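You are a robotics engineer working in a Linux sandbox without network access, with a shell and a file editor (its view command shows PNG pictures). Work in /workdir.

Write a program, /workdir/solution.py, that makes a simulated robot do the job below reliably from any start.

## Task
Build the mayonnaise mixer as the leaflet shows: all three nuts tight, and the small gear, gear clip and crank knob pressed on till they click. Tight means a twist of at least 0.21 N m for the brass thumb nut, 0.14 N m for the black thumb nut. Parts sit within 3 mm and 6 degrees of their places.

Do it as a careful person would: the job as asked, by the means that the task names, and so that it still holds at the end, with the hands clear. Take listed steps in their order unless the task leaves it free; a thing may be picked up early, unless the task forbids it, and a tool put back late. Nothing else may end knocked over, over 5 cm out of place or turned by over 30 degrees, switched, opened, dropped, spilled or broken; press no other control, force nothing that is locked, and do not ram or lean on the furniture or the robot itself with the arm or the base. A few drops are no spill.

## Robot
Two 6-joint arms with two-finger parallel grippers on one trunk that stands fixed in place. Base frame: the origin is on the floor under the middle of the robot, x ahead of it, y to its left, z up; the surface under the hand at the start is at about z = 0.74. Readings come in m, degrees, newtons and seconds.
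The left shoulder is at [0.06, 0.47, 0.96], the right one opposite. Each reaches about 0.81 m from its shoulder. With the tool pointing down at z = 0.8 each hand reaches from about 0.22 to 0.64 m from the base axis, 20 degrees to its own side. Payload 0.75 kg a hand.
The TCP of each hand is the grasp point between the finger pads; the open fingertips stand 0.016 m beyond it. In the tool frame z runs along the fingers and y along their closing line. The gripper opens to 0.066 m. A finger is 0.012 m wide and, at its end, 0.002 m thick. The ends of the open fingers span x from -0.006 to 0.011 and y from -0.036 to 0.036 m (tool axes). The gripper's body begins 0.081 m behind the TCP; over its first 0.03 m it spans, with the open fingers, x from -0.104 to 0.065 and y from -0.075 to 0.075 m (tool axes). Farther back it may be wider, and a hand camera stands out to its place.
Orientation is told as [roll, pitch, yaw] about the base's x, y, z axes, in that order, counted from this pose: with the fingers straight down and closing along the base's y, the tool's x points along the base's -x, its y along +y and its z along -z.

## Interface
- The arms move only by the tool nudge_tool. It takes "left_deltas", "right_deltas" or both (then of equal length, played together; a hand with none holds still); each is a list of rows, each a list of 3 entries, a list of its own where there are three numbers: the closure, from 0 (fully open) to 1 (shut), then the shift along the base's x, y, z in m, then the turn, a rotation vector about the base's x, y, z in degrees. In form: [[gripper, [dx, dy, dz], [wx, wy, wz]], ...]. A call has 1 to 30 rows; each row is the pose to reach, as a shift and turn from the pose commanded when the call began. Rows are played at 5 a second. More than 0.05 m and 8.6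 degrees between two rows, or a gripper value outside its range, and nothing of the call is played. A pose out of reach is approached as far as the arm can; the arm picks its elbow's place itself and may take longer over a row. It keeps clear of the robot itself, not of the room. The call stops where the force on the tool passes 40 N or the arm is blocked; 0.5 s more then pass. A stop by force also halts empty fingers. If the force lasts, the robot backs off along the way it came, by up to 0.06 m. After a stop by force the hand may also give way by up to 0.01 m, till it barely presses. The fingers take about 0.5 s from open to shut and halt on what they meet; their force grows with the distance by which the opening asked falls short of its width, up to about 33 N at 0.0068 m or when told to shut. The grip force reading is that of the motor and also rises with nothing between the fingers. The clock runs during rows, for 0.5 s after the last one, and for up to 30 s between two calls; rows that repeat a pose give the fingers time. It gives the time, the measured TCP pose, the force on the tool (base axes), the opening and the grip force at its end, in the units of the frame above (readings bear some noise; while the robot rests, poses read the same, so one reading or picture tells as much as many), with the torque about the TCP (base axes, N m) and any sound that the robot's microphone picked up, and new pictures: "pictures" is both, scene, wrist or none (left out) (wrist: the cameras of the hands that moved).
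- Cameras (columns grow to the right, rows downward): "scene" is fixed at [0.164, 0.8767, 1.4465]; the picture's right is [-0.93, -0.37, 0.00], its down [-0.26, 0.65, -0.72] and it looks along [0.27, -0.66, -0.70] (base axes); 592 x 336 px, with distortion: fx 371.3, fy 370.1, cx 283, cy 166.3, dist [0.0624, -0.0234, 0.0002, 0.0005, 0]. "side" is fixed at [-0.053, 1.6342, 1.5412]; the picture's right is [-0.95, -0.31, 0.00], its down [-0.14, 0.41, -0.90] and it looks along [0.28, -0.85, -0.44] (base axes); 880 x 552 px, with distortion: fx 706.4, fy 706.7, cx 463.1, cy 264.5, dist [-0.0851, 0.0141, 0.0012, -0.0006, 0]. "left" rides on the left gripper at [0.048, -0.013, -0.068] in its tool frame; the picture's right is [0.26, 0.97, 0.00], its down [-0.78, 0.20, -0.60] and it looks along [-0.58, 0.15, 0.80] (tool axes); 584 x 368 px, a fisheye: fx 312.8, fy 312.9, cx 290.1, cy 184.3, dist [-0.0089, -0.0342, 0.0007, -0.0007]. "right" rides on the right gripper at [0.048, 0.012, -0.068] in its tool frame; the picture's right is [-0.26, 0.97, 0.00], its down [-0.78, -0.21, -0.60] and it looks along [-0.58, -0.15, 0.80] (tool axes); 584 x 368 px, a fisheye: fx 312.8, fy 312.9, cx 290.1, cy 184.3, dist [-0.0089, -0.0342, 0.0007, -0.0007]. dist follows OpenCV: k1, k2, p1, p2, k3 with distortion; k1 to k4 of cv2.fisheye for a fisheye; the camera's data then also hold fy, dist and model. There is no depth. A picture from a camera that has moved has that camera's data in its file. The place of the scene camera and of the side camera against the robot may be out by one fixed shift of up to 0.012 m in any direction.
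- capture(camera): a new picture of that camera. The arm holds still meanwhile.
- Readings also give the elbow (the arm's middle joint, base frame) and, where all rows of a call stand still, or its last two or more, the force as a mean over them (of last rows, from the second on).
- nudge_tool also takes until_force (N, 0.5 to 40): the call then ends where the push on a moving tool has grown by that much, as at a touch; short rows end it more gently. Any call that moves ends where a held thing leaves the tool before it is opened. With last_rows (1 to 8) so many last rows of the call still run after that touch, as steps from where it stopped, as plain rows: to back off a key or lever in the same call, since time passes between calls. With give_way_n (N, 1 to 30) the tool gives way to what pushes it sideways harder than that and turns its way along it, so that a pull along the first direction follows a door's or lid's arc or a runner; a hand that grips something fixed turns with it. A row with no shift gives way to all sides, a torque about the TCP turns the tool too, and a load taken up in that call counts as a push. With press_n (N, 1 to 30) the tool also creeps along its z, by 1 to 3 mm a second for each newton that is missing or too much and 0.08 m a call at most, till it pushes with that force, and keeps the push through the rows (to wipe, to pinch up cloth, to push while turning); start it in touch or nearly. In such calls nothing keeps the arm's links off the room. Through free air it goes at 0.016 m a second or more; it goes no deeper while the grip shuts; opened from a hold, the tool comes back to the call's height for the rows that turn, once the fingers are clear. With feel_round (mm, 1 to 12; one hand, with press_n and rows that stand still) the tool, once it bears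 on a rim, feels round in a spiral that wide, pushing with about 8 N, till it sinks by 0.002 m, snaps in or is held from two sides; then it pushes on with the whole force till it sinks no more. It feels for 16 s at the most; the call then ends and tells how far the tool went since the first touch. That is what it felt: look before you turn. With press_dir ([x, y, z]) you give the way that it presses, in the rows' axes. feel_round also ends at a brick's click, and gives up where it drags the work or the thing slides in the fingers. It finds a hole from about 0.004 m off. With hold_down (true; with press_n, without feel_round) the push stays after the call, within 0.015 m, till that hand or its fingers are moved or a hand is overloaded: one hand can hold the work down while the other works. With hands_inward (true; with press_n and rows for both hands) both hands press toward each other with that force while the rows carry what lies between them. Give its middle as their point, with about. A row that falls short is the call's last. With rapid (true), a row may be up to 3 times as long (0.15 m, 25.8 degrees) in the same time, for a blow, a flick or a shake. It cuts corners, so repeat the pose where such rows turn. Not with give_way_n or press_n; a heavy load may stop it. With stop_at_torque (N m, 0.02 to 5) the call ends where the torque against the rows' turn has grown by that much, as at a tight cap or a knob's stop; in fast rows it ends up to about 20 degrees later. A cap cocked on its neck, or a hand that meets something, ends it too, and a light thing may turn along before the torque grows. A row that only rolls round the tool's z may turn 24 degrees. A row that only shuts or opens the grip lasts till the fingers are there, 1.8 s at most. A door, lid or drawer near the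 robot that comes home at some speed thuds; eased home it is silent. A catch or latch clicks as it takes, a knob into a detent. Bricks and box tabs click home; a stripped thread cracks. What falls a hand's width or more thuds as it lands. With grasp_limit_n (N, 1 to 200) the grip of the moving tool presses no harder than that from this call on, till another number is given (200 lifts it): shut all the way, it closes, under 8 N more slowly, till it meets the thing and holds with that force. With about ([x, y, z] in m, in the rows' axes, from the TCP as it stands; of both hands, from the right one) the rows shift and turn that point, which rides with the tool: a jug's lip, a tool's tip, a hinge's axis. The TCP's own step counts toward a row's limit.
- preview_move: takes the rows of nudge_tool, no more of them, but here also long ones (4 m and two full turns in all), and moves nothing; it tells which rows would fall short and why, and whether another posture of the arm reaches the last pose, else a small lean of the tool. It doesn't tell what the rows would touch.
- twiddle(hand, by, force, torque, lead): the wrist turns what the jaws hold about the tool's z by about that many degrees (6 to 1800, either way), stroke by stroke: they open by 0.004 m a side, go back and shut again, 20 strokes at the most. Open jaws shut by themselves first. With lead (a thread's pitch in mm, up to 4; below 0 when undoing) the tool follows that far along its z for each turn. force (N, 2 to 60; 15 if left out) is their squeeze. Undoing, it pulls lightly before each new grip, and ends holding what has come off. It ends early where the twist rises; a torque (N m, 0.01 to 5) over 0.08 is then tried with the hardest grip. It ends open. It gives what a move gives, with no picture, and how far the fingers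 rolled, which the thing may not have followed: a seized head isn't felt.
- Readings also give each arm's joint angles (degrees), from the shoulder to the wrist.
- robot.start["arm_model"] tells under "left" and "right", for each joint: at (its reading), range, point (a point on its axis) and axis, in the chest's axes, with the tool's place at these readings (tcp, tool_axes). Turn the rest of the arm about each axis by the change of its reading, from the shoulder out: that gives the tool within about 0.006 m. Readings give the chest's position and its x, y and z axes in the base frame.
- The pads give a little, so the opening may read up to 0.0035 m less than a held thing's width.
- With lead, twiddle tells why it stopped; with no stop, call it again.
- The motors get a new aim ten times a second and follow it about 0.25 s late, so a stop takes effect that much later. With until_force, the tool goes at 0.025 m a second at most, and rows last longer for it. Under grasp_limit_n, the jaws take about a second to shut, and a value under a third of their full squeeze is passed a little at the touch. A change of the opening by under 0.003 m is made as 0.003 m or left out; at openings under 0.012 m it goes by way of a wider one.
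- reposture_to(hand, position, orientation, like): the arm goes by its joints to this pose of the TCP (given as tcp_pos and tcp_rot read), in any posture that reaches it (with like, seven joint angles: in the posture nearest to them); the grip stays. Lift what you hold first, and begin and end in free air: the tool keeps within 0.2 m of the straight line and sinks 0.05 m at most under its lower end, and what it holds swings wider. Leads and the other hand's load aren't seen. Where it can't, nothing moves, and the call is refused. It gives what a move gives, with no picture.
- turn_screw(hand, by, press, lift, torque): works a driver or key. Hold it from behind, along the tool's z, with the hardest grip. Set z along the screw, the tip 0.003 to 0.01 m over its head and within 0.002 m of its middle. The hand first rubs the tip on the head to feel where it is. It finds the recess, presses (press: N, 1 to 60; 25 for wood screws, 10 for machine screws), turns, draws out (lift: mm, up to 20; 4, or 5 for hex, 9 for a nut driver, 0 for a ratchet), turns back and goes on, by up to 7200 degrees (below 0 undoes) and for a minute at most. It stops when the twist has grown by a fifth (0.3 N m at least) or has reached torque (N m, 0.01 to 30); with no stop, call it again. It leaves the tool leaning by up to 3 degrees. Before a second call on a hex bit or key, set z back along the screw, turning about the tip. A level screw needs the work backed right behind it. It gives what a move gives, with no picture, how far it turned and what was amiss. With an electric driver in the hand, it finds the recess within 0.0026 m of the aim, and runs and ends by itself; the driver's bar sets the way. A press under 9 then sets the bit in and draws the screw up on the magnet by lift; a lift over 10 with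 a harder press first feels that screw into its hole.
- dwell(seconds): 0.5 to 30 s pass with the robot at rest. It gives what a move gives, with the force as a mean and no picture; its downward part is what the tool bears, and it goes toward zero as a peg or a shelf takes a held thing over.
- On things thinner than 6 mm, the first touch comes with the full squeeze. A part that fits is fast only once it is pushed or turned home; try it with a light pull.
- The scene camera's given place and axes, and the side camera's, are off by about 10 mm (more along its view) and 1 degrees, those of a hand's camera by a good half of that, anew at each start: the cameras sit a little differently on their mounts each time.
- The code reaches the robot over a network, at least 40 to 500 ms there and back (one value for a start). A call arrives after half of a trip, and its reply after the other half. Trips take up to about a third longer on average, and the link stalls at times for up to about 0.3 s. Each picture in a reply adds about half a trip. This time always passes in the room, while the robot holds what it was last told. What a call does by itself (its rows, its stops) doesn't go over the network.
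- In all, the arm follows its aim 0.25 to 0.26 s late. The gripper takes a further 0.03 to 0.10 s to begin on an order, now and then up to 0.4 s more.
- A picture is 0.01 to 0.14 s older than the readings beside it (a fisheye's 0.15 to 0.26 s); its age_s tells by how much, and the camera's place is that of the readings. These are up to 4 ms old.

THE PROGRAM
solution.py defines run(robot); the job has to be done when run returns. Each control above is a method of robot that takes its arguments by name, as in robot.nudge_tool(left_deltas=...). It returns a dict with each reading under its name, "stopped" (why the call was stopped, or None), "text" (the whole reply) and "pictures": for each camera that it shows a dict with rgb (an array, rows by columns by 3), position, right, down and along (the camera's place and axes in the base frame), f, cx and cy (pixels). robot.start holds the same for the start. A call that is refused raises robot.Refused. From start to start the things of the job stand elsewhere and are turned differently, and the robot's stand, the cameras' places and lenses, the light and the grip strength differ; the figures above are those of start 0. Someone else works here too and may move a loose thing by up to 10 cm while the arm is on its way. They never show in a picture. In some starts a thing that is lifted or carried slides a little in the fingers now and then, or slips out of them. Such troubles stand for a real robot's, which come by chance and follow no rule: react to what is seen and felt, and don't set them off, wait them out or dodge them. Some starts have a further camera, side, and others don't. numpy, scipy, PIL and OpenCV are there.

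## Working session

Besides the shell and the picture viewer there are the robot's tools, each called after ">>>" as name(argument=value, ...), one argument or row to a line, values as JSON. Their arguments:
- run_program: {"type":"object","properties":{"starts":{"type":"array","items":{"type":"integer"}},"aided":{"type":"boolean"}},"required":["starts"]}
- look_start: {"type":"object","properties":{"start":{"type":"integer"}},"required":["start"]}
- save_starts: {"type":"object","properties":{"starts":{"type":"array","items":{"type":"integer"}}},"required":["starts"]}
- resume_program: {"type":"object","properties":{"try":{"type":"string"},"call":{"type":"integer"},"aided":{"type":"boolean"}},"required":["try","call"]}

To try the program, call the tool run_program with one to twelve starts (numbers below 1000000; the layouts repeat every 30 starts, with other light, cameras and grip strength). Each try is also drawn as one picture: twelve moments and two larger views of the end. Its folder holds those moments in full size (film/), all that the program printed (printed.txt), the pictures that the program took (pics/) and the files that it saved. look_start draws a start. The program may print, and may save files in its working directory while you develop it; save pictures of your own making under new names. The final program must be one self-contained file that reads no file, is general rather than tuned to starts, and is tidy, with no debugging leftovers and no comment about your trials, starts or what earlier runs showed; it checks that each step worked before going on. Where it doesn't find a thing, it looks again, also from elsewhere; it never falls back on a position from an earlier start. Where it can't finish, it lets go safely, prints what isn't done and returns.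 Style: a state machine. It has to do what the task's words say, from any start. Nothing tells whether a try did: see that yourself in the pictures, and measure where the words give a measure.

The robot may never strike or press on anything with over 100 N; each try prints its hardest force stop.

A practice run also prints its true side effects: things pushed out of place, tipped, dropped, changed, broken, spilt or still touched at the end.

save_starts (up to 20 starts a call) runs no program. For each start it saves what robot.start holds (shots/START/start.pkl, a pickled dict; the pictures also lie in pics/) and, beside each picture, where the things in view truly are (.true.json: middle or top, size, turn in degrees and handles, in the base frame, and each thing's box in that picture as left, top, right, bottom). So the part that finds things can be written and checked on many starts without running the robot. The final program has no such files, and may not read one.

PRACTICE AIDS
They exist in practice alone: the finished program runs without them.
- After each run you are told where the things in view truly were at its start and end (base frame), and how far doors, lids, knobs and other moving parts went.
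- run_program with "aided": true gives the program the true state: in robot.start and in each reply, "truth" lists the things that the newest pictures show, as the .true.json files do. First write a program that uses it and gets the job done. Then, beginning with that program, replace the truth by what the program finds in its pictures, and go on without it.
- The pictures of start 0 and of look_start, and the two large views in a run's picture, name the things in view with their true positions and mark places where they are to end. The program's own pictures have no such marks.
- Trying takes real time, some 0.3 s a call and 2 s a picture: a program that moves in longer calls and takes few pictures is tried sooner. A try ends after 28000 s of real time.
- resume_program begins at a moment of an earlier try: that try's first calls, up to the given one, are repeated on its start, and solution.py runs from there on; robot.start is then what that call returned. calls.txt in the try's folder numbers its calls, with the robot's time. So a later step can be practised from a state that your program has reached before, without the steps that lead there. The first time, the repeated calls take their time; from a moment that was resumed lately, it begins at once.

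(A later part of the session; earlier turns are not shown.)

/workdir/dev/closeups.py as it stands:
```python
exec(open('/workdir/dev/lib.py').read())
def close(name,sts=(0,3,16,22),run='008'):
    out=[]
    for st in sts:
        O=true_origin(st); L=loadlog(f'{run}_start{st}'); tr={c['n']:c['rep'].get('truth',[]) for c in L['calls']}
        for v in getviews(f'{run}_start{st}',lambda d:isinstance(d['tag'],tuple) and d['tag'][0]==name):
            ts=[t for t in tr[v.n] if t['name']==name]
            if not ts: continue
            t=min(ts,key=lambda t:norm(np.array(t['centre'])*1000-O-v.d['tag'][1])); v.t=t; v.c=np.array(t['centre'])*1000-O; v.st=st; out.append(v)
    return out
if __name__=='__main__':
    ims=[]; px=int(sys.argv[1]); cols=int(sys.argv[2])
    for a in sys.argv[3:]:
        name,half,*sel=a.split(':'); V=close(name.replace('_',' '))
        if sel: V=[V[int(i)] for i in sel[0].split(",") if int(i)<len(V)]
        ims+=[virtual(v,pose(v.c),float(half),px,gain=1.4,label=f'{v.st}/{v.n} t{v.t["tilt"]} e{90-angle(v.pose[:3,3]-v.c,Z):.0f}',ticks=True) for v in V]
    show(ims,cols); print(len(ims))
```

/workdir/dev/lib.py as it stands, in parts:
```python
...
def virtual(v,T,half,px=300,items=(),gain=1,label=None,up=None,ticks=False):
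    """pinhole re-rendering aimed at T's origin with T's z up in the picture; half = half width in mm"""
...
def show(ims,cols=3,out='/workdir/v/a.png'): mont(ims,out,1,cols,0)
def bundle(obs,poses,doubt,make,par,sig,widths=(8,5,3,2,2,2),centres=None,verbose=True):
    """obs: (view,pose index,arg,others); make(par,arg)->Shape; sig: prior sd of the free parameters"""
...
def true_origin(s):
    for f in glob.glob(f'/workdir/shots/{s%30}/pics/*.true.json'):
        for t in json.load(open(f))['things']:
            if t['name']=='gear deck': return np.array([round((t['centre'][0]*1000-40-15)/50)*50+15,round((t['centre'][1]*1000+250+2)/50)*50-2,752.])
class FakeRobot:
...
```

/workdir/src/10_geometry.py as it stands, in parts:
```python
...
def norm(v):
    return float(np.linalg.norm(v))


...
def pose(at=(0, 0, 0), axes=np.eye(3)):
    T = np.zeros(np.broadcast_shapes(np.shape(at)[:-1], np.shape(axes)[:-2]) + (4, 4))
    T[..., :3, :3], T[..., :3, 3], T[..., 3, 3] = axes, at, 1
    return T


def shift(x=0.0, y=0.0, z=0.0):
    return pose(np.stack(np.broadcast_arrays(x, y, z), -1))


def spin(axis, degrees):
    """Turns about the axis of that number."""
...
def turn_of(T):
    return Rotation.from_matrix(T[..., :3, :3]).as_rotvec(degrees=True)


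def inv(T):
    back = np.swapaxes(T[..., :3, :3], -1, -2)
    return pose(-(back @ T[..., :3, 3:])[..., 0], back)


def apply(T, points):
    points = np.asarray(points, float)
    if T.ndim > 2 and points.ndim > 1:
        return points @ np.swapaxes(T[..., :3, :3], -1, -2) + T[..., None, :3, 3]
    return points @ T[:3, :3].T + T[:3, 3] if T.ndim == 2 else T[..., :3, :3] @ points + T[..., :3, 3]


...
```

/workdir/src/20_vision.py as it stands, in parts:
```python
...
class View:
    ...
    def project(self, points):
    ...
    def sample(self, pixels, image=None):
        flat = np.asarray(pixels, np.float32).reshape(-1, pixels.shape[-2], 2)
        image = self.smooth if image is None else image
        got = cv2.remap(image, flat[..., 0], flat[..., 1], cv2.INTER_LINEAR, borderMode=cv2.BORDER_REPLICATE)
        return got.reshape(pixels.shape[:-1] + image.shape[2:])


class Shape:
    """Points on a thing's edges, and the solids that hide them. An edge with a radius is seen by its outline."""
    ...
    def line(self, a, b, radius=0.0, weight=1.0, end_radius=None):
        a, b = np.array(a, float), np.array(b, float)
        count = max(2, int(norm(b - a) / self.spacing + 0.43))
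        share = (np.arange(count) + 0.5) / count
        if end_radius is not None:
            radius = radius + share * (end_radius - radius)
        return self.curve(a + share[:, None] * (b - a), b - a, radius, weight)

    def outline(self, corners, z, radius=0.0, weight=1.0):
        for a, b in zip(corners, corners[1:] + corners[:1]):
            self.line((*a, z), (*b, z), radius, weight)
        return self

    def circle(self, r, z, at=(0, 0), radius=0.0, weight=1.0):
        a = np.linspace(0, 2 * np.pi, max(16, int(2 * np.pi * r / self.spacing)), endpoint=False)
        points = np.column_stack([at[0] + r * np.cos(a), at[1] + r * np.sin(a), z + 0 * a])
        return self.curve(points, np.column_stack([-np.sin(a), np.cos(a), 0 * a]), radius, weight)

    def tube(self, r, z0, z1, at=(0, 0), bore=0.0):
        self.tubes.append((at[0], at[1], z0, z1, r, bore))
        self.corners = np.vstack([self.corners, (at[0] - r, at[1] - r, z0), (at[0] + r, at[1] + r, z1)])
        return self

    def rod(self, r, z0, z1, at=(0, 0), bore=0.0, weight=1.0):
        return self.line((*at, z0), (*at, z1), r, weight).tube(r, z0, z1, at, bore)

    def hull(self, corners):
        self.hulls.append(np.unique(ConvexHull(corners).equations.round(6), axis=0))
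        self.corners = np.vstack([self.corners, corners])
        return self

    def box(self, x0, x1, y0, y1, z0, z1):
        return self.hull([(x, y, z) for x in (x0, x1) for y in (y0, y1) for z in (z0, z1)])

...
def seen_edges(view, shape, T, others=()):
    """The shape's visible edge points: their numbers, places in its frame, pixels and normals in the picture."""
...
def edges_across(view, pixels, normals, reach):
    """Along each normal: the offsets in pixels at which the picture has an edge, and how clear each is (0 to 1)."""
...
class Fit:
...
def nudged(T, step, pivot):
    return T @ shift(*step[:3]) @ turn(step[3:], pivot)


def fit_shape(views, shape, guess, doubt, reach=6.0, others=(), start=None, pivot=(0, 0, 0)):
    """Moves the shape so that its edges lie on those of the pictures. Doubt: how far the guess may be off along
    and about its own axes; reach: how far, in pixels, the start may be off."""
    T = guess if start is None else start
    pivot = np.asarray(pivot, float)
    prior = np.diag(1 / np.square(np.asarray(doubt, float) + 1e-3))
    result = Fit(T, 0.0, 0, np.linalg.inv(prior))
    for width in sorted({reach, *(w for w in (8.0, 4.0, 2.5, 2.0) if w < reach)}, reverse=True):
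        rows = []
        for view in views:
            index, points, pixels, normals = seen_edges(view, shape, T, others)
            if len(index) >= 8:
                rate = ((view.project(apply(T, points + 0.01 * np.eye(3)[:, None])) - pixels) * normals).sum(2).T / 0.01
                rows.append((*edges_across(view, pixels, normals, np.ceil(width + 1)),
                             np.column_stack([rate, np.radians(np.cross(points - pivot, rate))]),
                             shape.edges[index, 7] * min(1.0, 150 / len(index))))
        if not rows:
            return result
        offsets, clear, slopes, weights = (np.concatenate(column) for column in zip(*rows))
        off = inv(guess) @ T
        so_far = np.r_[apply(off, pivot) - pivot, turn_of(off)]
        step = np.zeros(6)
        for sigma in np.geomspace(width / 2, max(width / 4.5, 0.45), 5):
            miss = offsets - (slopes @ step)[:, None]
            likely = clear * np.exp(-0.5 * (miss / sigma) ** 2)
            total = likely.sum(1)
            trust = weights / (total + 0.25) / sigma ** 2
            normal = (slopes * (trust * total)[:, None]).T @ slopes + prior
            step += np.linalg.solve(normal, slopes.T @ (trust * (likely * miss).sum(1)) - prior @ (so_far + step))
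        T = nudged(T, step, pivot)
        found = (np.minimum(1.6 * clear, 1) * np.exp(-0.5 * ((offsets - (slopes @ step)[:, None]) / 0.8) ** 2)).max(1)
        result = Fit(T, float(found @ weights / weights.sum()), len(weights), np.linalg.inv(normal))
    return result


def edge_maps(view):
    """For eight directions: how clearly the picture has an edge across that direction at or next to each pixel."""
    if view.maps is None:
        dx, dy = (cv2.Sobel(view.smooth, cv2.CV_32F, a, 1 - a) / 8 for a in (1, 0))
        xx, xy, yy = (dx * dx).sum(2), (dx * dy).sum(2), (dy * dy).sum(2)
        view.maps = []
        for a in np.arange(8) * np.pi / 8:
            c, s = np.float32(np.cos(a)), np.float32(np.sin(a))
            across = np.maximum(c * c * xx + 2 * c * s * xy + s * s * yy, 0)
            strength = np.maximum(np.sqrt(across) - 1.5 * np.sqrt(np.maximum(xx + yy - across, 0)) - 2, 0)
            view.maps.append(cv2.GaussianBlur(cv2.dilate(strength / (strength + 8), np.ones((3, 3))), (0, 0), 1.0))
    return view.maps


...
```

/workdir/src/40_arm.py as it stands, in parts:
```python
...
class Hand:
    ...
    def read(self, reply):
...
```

View /workdir/v/a.png

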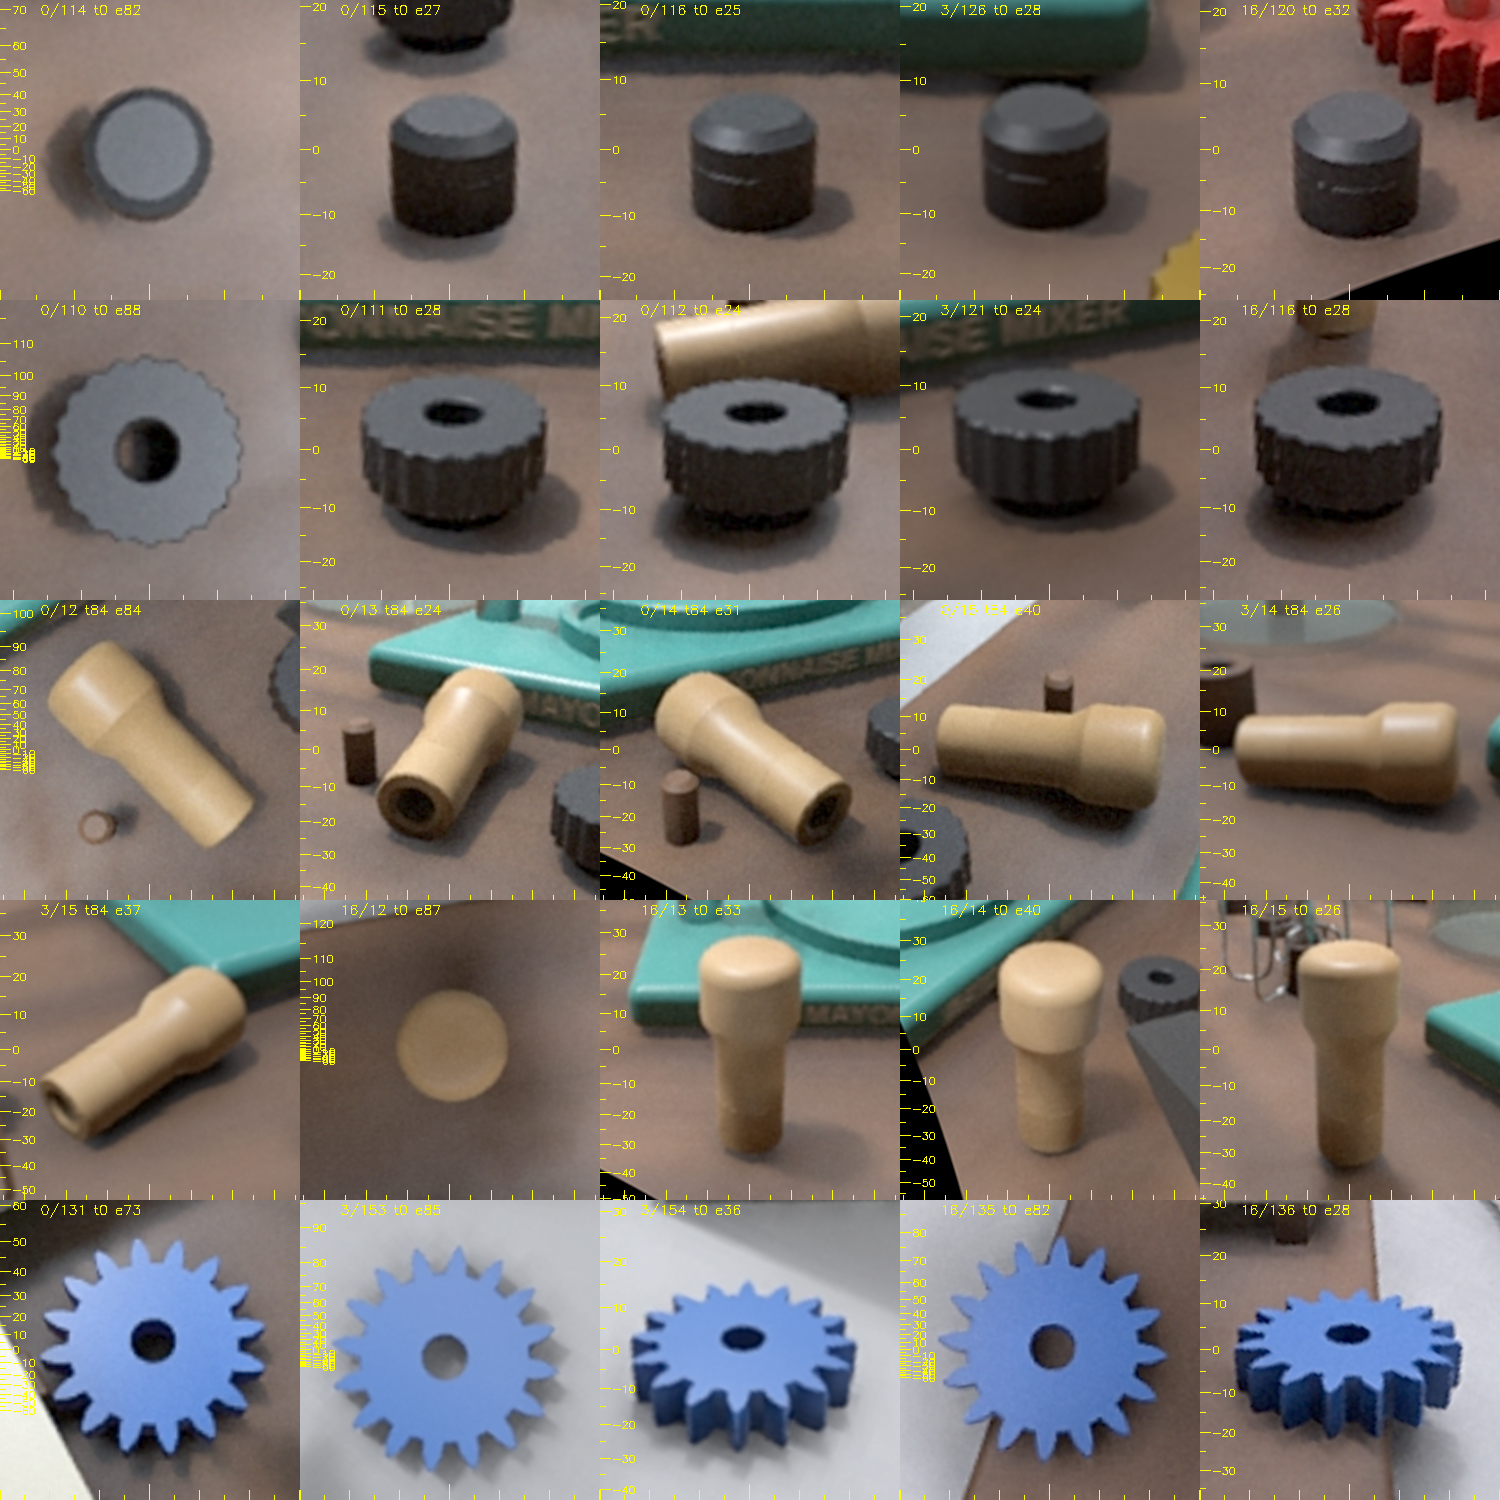

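```bash
cd /workdir && python3 dev/closeups.py 300 5 large_gear:50:0,1,2,5,10 oil_dripper:38:0,1,4,5,6 lemon_dripper:38:4,5,6,7,9 drip_needle:38:0,1,2,4,5,9,16,17,18,21
```

```text
25
```

View /workdir/v/a.png

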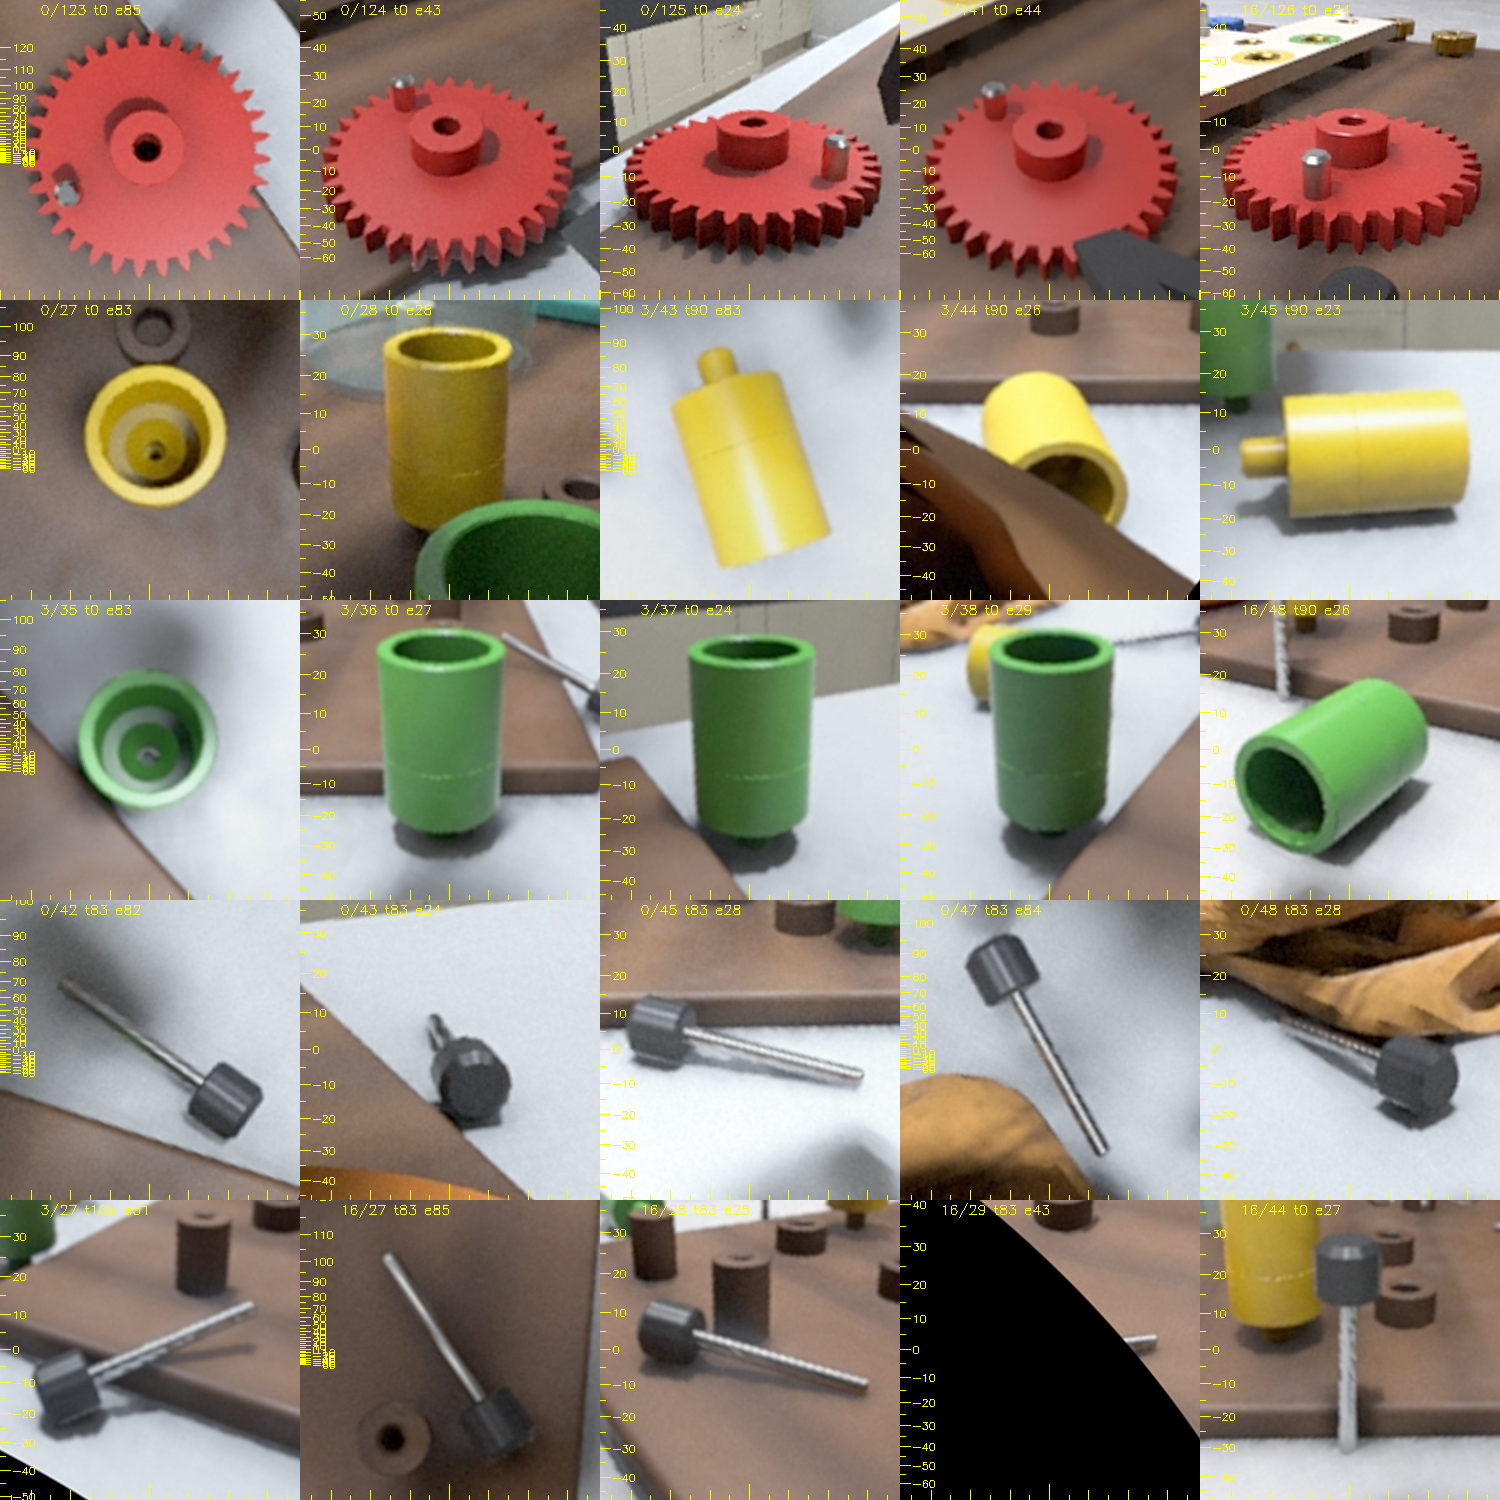

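```bash
cd /workdir && python3 dev/closeups.py 390 4 beater:68:0,1,2,4,9,10,13 mixer_jar:72:0,1,2,6,9 splash_collar:68:0,5 gear_deck:110:0,1
```

```text
16
```

View /workdir/v/a.png

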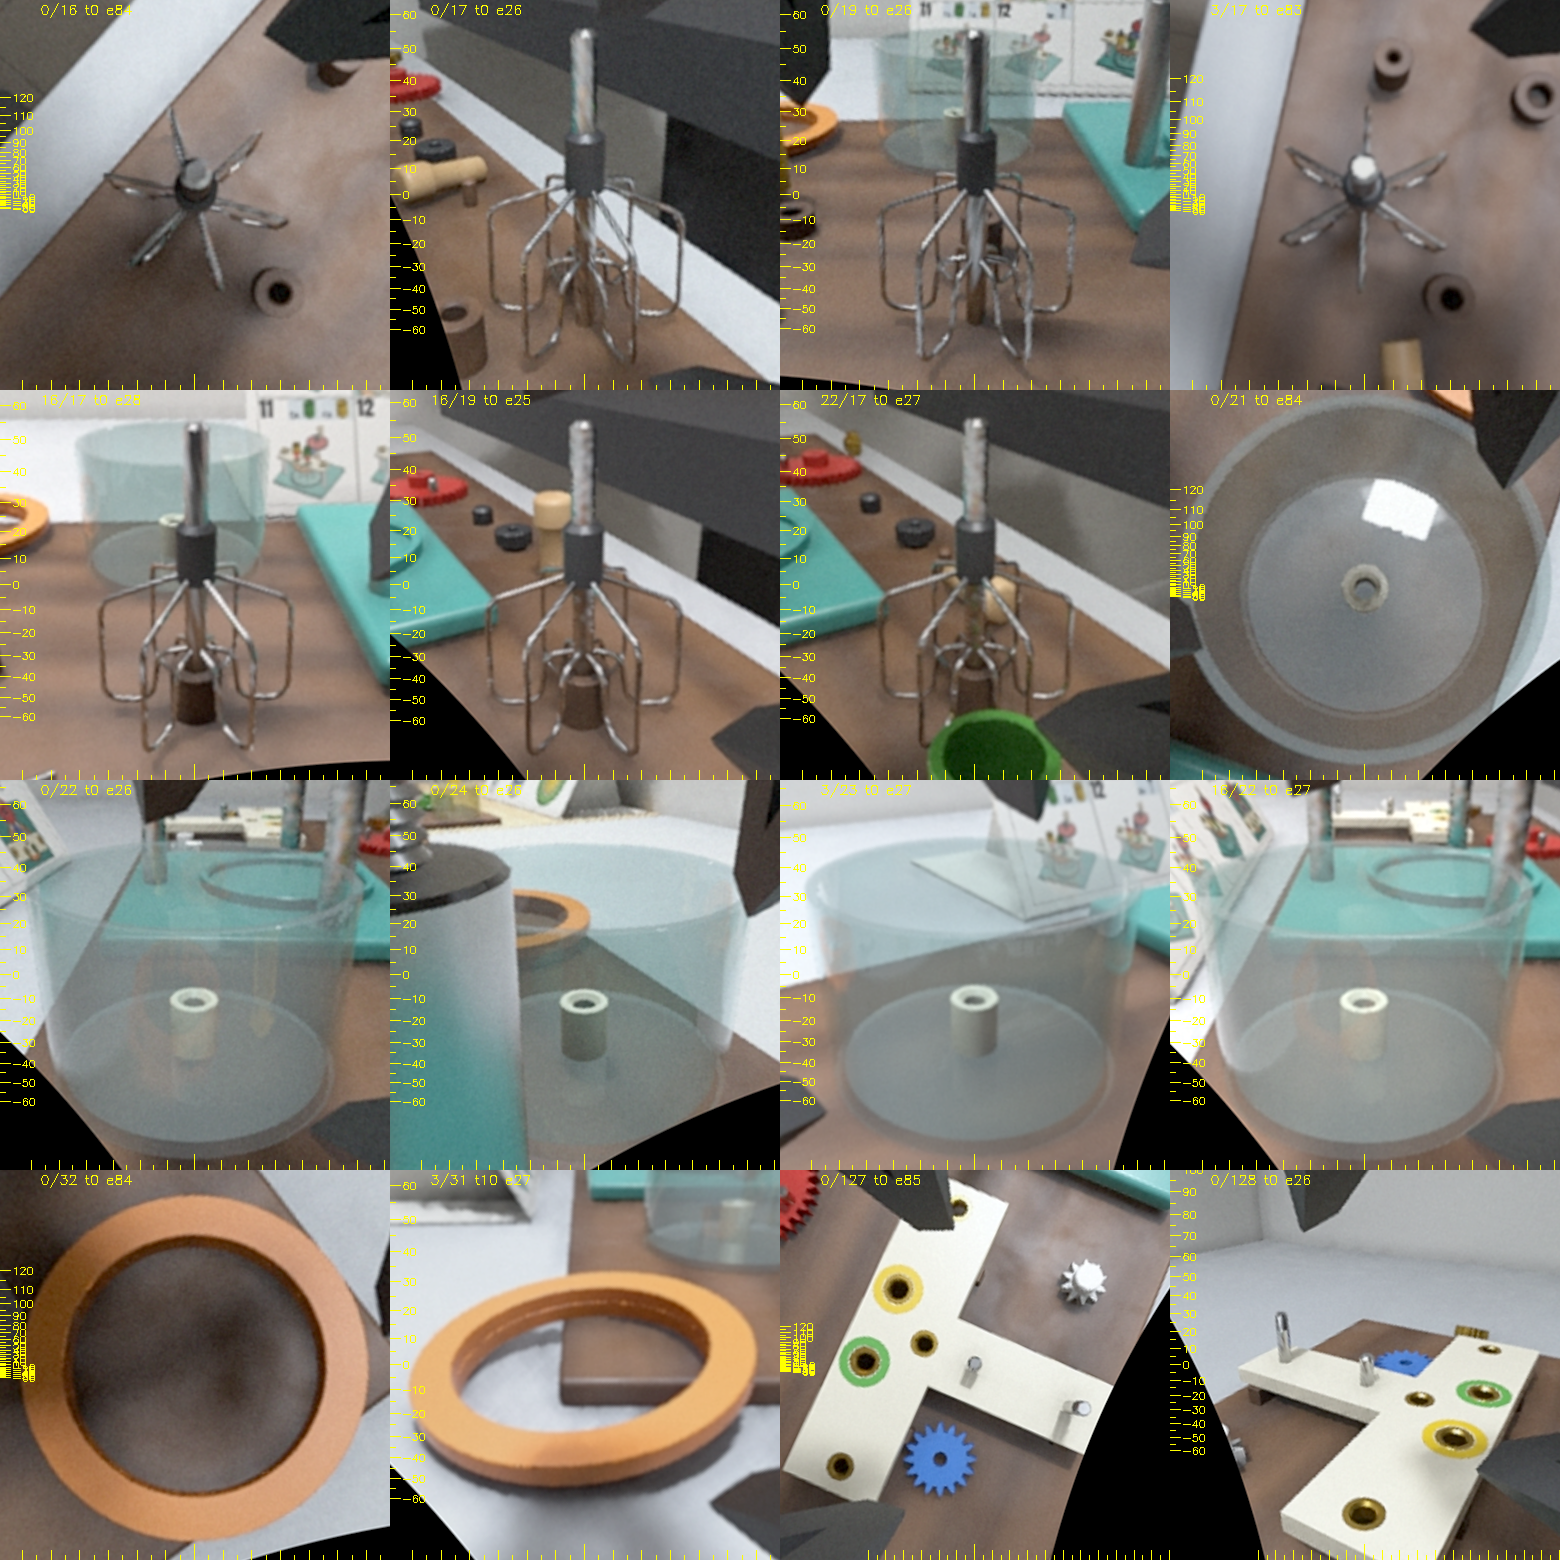

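```bash
cd /workdir && python3 - <<'E'
s=open('/workdir/src/20_vision.py').read()
a=s.index('def fit_shape'); b=s.index('def edge_maps')
s=s[:a]+'''def fit_shape(views, shape, guess, doubt, reach=6.0, others=(), start=None, pivot=(0, 0, 0)):
    """Moves the shape so that its edges lie on those of the pictures. Doubt: how far the guess may be off along
    and about its own axes; reach: how far, in pixels, the start may be off. Where there are several pictures,
    each may slide a little, as its camera's place isn't known exactly."""
    T = guess if start is None else start
    pivot = np.asarray(pivot, float)
    slack = [(len(views) > 1) * 0.7 * view.focal[0] / norm(view.pose[:3, 3] - T[:3, 3]) for view in views]
    prior = np.diag(1 / np.square(np.r_[doubt, np.repeat(slack, 2)] + 1e-3))
    slides = np.zeros((len(views), 2))
    result = Fit(T, 0.0, 0, np.linalg.inv(prior)[:6, :6])
    for width in sorted({reach, *(w for w in (8.0, 4.0, 2.5, 2.0) if w < reach)}, reverse=True):
        rows = []
        for k, view in enumerate(views):
            index, points, pixels, normals = seen_edges(view, shape, T, others)
            if len(index) >= 8:
                rate = ((view.project(apply(T, points + 0.01 * np.eye(3)[:, None])) - pixels) * normals).sum(2).T / 0.01
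                slopes = np.column_stack([rate, np.radians(np.cross(points - pivot, rate)), np.kron(np.eye(len(views))[k], normals)])
                rows.append((*edges_across(view, pixels + slides[k], normals, np.ceil(width + 1)), slopes,
                             shape.edges[index, 7] * min(1.0, 150 / len(index))))
        if not rows:
            return result
        offsets, clear, slopes, weights = (np.concatenate(column) for column in zip(*rows))
        off = inv(guess) @ T
        so_far = np.r_[apply(off, pivot) - pivot, turn_of(off), slides.ravel()]
        step = np.zeros(len(prior))
        for sigma in np.geomspace(width / 2, max(width / 4.5, 0.45), 5):
            miss = offsets - (slopes @ step)[:, None]
            likely = clear * np.exp(-0.5 * (miss / sigma) ** 2)
            total = likely.sum(1)
            trust = weights / (total + 0.25) / sigma ** 2
            normal = (slopes * (trust * total)[:, None]).T @ slopes + prior
            step += np.linalg.solve(normal, slopes.T @ (trust * (likely * miss).sum(1)) - prior @ (so_far + step))
        T, slides = nudged(T, step[:6], pivot), slides + step[6:].reshape(-1, 2)
        found = (np.minimum(1.6 * clear, 1) * np.exp(-0.5 * ((offsets - (slopes @ step)[:, None]) / 0.8) ** 2)).max(1)
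        result = Fit(T, float(found @ weights / weights.sum()), len(weights), np.linalg.inv(normal)[:6, :6])
    return result


'''+s[b:]
s=s.replace('''    def hull(self, corners):''','''    def teeth(self, count, root, tip, height, foot=2.1, point=0.45):
        """A gear's teeth, the first of them along x."""
        for T in spin(2, np.arange(count) * 360 / count):
            for side in (1, -1):
                self.line(*apply(T, [(root, side * foot, height), (tip, side * point, height)]))
            self.line(*apply(T, [(tip, 0, 0), (tip, 0, height - 2)]), weight=0.3)
        return self.tube(tip - 1.5, 0, height)

    def hull(self, corners):''')
open('/workdir/src/20_vision.py','w').write(s)
E
cat > dev/cal_parts.py <<'E'
__name__='x'
exec(open('/workdir/dev/closeups.py').read())
def M_small(p,a):
    s=Shape(1.0).teeth(10,p['r0'],p['r1'],p['h'],p['w0'],p['w1'])
    return s.rod(p['hr'],p['h'],p['H']-1,weight=1).circle(p['hr']-p['c'],p['H']).tube(p['hr']-p['c'],p['H']-1,p['H'])
def M_middle(p,a): return Shape(1.3).teeth(a or 15,p['r0'],p['r1'],p['h'],p['w0'],p['w1']).circle(p['b'],p['h'],weight=2)
def M_large(p,a):
    s=Shape(2).teeth(a or 32,p['r0'],p['r1'],p['h'],p['w0'],p['w1']); s.spacing=1
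    at=(p['pr'],p['py'])
    return s.rod(p['hr'],p['h'],p['H']).circle(p['hr'],p['H']).circle(p['hr'],p['h'],weight=.5).circle(p['b'],p['H']).rod(p['ps'],p['h'],p['ph']-1,at).circle(p['ps']-.5,p['ph'],at)
def M_nut(p,a):
    s=Shape(1.0).circle(p['r'],p['H']).circle(p['r'],p['h']).rod(p['r'],p['h'],p['H']).circle(p['b'],p['H'])
    return s.rod(p['br'],0,p['h'],weight=.5).circle(p['br'],0,weight=.5).circle(p['b'],0,weight=.5)
def M_clip(p,a): return Shape(.8).rod(p['r'],0,p['h']).circle(p['r'],0).circle(p['r'],p['h']).circle(p['tr'],p['H']).tube(p['tr'],p['h']-1,p['H']).circle(p['b'],0,weight=.5)
def M_knob(p,a):
    s=Shape(1.0).rod(p['r'],0,p['z1']).line((0,0,p['z1']),(0,0,p['z2']),p['r'],end_radius=p['R']).rod(p['R'],p['z2'],p['H']-p['c'])
    return s.circle(p['r'],0).circle(p['b'],0).circle(p['R'],p['z2'],weight=.5).circle(p['R']-p['c'],p['H']-p['c'],radius=p['c']).tube(p['r'],p['z1']-1,p['z2']+1).tube(p['R']-p['c'],p['H']-p['c']-1,p['H']-p['c']+.1)
def M_drip(p,a): return Shape(1.3).rod(p['r'],p['h'],p['H']).circle(p['r'],p['H']).circle(p['b'],p['H']).circle(p['r'],p['h']).rod(p['nr'],0,p['h']).circle(p['nr'],0)
def M_needle(p,a): return Shape(1.0).rod(p['pr'],0,p['h'],weight=.7).rod(p['r'],p['h'],p['H']-p['c']).circle(p['r'],p['h']).circle(p['r'],p['H']-p['c'],weight=.7).circle(p['r']-p['c'],p['H'],weight=.7).tube(p['r']-p['c'],p['H']-3,p['H'])
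def M_collar(p,a): return Shape(2.5).circle(p['R'],p['H']).circle(p['b'],p['H']).circle(p['R'],p['h']).circle(p['b'],0,weight=.6).circle(p['sr'],0,weight=.5).tube(p['R'],p['h'],p['H'],bore=p['b']).tube(p['sr'],0,p['h']+1,bore=p['b'])
def M_jar(p,a):
    s=Shape(3).circle(p['R'],p['H']).circle(p['r'],p['H']).circle(p['r'],p['f']).circle(p['R'],0,weight=.5).line((0,0,0),(0,0,p['H']),p['R']); s.spacing=1
    return s.rod(p['br'],p['f'],p['bh']).circle(p['br'],p['bh']).circle(p['b'],p['bh']).circle(p['br'],p['f'],weight=.5)
def M_beater(p,a):
    s=Shape(1.0).rod(p['sr'],p['z2'],p['H']-1.5).circle(p['sr']-1,p['H']).rod(p['hr'],p['z1'],p['z2']).circle(p['hr'],p['z2']).circle(p['hr'],p['z1'],weight=.5).rod(p['sr'],0,p['z1'],weight=.4)
    s.spacing=2.5
    for T in spin(2,np.arange(6)*60):
        W=apply(T,[(6,0,p['wa']),(p['wr']-2,0,p['wb']),(p['wr'],0,p['wb']-5),(p['wr'],0,p['wc']+3),(p['wr']-3,0,p['wc']),(22,0,p['wc'])])
        for i in (0,2,4): s.line(W[i],W[i+1],p['ww'],weight=.5)
    return s
def M_deck(p,a):
    d=Shape(2.5); t=p['t']
    c=[(p['x0'],-p['y']),(p['x1'],-p['y']),(p['x1'],-p['w']),(p['x2'],-p['w']),(p['x2'],p['w']),(p['x1'],p['w']),(p['x1'],p['y']),(p['x0'],p['y'])]
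    d.outline(c,t).outline(c,0,weight=.4).box(p['x0'],p['x1'],-p['y'],p['y'],0,t).box(p['x1']-5,p['x2'],-p['w'],p['w'],0,t)
    d.spacing=1.2
    for sg in(1,-1): d.circle(p['br'],t,(p['px'],sg*p['py'])).circle(p['cr'],t,(p['hx'],sg*p['hy'])).circle(p['dr'],t,(p['hx'],sg*p['hy']))
    d.circle(p['br'],t)
    return d.rod(p['ar'],t,p['h1']-1,(p['a1'],0)).circle(p['ar']-.7,p['h1'],(p['a1'],0),weight=.5).rod(p['ar'],t,p['h2']-1,(p['a2'],0)).circle(p['ar']-.7,p['h2'],(p['a2'],0),weight=.5)
MODELS={
'small gear':(M_small,dict(r0=9.6,r1=15,h=10,w0=2.2,w1=.5,hr=8.7,H=21,c=.6),36),
'middle gear':(M_middle,dict(r0=17,r1=22,h=10,w0=2.1,w1=.5,b=4.4),24),
'large gear':(M_large,dict(r0=37.5,r1=42.5,h=10,w0=2.1,w1=.5,b=4.4,hr=11,H=22,pr=30,py=0,ps=3.8,ph=23),360),
'brass thumb nut':(M_nut,dict(r=14.6,H=15,h=5,b=4.3,br=8),0),
'black thumb nut':(M_nut,dict(r=13.2,H=15,h=5,b=4.3,br=8),0),
'gear clip':(M_clip,dict(r=8.4,h=12,H=14,tr=6.8,b=4),0),
'crank knob':(M_knob,dict(r=8.3,z1=30,z2=35,R=11.5,H=52,c=3,b=4),0),
'oil dripper':(M_drip,dict(r=15,h=10,H=53,b=12.3,nr=4.5),0),
'drip needle':(M_needle,dict(pr=1.7,h=46,r=8,H=60,c=1.5),0),
'splash collar':(M_collar,dict(R=58,b=44,H=14,h=7,sr=50),0),
'mixer jar':(M_jar,dict(R=54.5,r=51,H=75,f=4,br=8,bh=27,b=4.6),0),
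'beater':(M_beater,dict(sr=3.8,H=112,hr=6.3,z1=57,z2=77,wa=58,wb=47,wr=35,wc=8,ww=1.1),60),
'gear deck':(M_deck,dict(t=10,x0=-45,x1=12,x2=114,y=100,w=22,br=8,px=-15,py=85,cr=15,dr=9.5,hx=-28,hy=24,ar=3.8,h1=27,h2=42,a1=33,a2=93.5),0)}
def instances(name):
    V=close(name)+(close('lemon dripper') if name=='oil dripper' else []); G={}
    for v in V: G.setdefault((v.st,tuple(v.c.round())),[]).append(v)
    return [g for g in G.values() if len(g)>=2]
def initial(name,g,s,per,H):
    t=g[0].t; c=g[0].c; best=None
    if name=='gear deck': cand=[shift(5,-250,12)]
    else:
        az=np.arange(0,360,15) if t['tilt']>3 else [0]; ph=np.arange(0,per,{36:9,24:6,360:11.25/3,60:10}[per]) if per else [0]
        if per==360: ph=t['yaw']+np.r_[0,90,180,270]
        cand=[pose(c)@spin(2,a)@spin(1,t['tilt'])@spin(2,f)@shift(z=-H/2) for a in az for f in ph]
    for T in cand:
        f=fit_shape(g,s,T,[2,2,1.5,3,3,5 if per else 0.1],6,pivot=(0,0,H/2))
        if best is None or f.score>best.score: best=f
    return best
def calib(name,arg=None):
    make,par,per=MODELS[name]; s=make(par,arg); obs=[]; P=[]; inst=[]
    for g in instances(name):
        f=initial(name,g,s,per,g[0].t['size'][2]*1000); inst.append((g,f))
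        if f.score<0.3: continue
        for v in g: obs.append((v,len(P),arg,())); P.append(f.pose)
    print(name,[round(f.score,2) for g,f in inst])
    p,P,sc=bundle(obs,P,[.7,.7,.5,.4,.4,2 if per else .1],make,par,{k:1.0 for k in par},widths=(4,3,2,2,2))
    return p,obs,P,make(p,arg),inst
if len(sys.argv)>1:
    ims=[]
    try: store=pickle.load(open('/workdir/dev/parts.pkl','rb'))
    except Exception: store={}
    for a in sys.argv[1:]:
        name,*arg=a.replace('_',' ').split(':'); p,obs,P,s,inst=calib(name,int(arg[0]) if arg else None)
        store[name]=(p,[(v.run,v.n,v.t['name'],T) for (v,_,_,_),T in zip(obs,P)])
        for k in np.linspace(0,len(P)-2,3).astype(int)+[0,0,1]:
            v=obs[k][0]; ims.append(virtual(v,pose(v.c),max(v.t['size'])*600+4,260,[(s,P[k])],gain=1.4))
    pickle.dump(store,open('/workdir/dev/parts.pkl','wb')); show(ims,6)
E
python3 - <<'E'
import sys; sys.argv=sys.argv[:1]
exec(open('/workdir/dev/cal_parts.py').read())
for name,r,z in (('middle gear',20,10),('large gear',40.3,10)):
    for g in instances(name):
        v=g[0]; a=np.arange(720)*np.pi/360; P=v.c+np.c_[r*np.cos(a),r*np.sin(a),0*a+z-v.t['size'][2]*500]
        x=v.sample(v.project(P)); x=x[:,0]-x[:,2]; print(name,8+np.abs(np.fft.rfft(x))[8:60].argmax(),end='; ')
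E
time python3 dev/cal_parts.py small_gear middle_gear large_gear brass_thumb_nut black_thumb_nut gear_clip crank_knob oil_dripper drip_needle splash_collar mixer_jar beater
```

```text
middle gear 16; middle gear 17; middle gear 16; large gear 32; large gear 32; large gear 32; small gear [0.69, 0.7, 0.58, 0.67]
r0=9.60(0.96) r1=15.00(0.04) h=10.02(0.21) w0=2.21(0.28) w1=0.62(0.03) hr=8.40(0.03) H=20.23(0.20) c=-0.09(0.03)
scores [0.53 0.61 0.73 0.79]
middle gear [0.4, 0.41, 0.45]
r0=16.99(0.95) r1=22.06(0.06) h=9.94(0.22) w0=2.06(0.32) w1=0.38(0.04) b=4.27(0.02)
scores [0.3  0.34 0.45 0.5 ]
large gear [0.54, 0.53, 0.62]
r0=37.50(0.96) r1=42.42(0.07) h=10.15(0.20) w0=2.10(0.29) w1=0.61(0.03) b=4.44(0.03) hr=11.80(0.02) H=21.95(0.19) pr=29.11(0.06) py=-0.09(0.04) ps=4.15(0.03) ph=21.55(0.20)
scores [0.56 0.67 0.7  0.76]
brass thumb nut [0.62, 0.6, 0.62, 0.49, 0.57, 0.6]
r=14.67(0.02) H=15.05(0.09) h=5.52(0.09) b=4.37(0.01) br=8.35(0.13)
scores [0.   0.5  0.59 0.73]
black thumb nut [0.65, 0.52, 0.61, 0.56]
r=13.30(0.02) H=14.75(0.06) h=5.37(0.07) b=4.34(0.02) br=8.74(0.08)
scores [0.32 0.48 0.63 0.71]
gear clip [0.74, 0.74, 0.71, 0.71]
r=8.48(0.01) h=11.76(0.03) H=13.90(0.03) tr=6.54(0.01) b=4.00(1.00)
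scores [0.35 0.66 0.78 0.89]
crank knob [0.55, 0.48, 0.55, 0.51]
r=8.54(0.01) z1=30.00(1.00) z2=35.96(0.07) R=11.48(0.02) H=51.13(0.07) c=1.66(0.03) b=5.53(0.04)
scores [0.53 0.53 0.57 0.6 ]
oil dripper [0.66, 0.6, 0.64, 0.53, 0.56, 0.54, 0.63, 0.66]
r=14.91(0.01) h=11.13(0.05) H=53.65(0.05) b=11.52(0.01) nr=4.93(0.03)
scores [0.23 0.32 0.73 0.83]
drip needle [0.59, 0.38, 0.48, 0.53, 0.38, 0.44, 0.43, 0.43]
pr=1.25(0.01) h=46.77(0.11) r=7.76(0.01) H=60.15(0.11) c=1.96(0.02)
scores [0.07 0.37 0.53 0.69]
splash collar [0.86, 0.81, 0.81, 0.8]
R=58.18(0.05) b=44.09(0.04) H=13.38(0.03) h=6.86(0.04) sr=48.97(0.11)
scores [0.74 0.85 0.89 0.91]
mixer jar [0.42, 0.44, 0.44, 0.41]
R=55.18(0.04) r=51.25(0.04) H=73.77(0.06) f=3.13(0.05) br=9.07(0.02) bh=25.25(0.05) b=6.11(0.03)
scores [0.46 0.48 0.53 0.72]
beater [0.47, 0.4, 0.46, 0.43]
sr=3.73(0.02) H=110.59(0.15) hr=6.79(0.02) z1=57.62(0.19) z2=76.87(0.16) wa=59.87(0.18) wb=49.67(0.18) wr=35.16(0.05) wc=5.44(0.21) ww=0.87(0.01)
scores [0.19 0.52 0.57 0.61]
real	0m21.188s
user	0m22.029s
sys	0m0.160s
```

```bash
cd /workdir && sed -i 's/teeth(a or 15/teeth(a or 16/; s/b=4.4),24)/b=4.4),22.5)/; s/{36:9,24:6,/{36:9,22.5:5.625,/' dev/cal_parts.py && python3 dev/cal_parts.py gear_deck && python3 dev/cal_parts.py middle_gear large_gear brass_thumb_nut crank_knob oil_dripper drip_needle mixer_jar beater | head -3
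```

```text
gear deck [0.83, 0.8, 0.85]
t=9.69(0.05) x0=-45.15(0.06) x1=12.16(0.06) x2=114.27(0.12) y=100.28(0.09) w=22.13(0.03) br=7.95(0.02) px=-15.01(0.06) py=85.20(0.08) cr=15.07(0.02) dr=8.65(0.03) hx=-28.04(0.06) hy=24.05(0.03) ar=3.89(0.03) h1=27.98(0.17) h2=42.09(0.15) a1=33.21(0.08) a2=93.95(0.10)
scores [0.86 0.86 0.9  0.93]
middle gear [0.8, 0.78, 0.84]
r0=17.00(0.96) r1=22.27(0.05) h=9.25(0.22) w0=2.11(0.28) w1=0.56(0.02) b=4.34(0.02)
scores [0.69 0.71 0.81 0.85]
```

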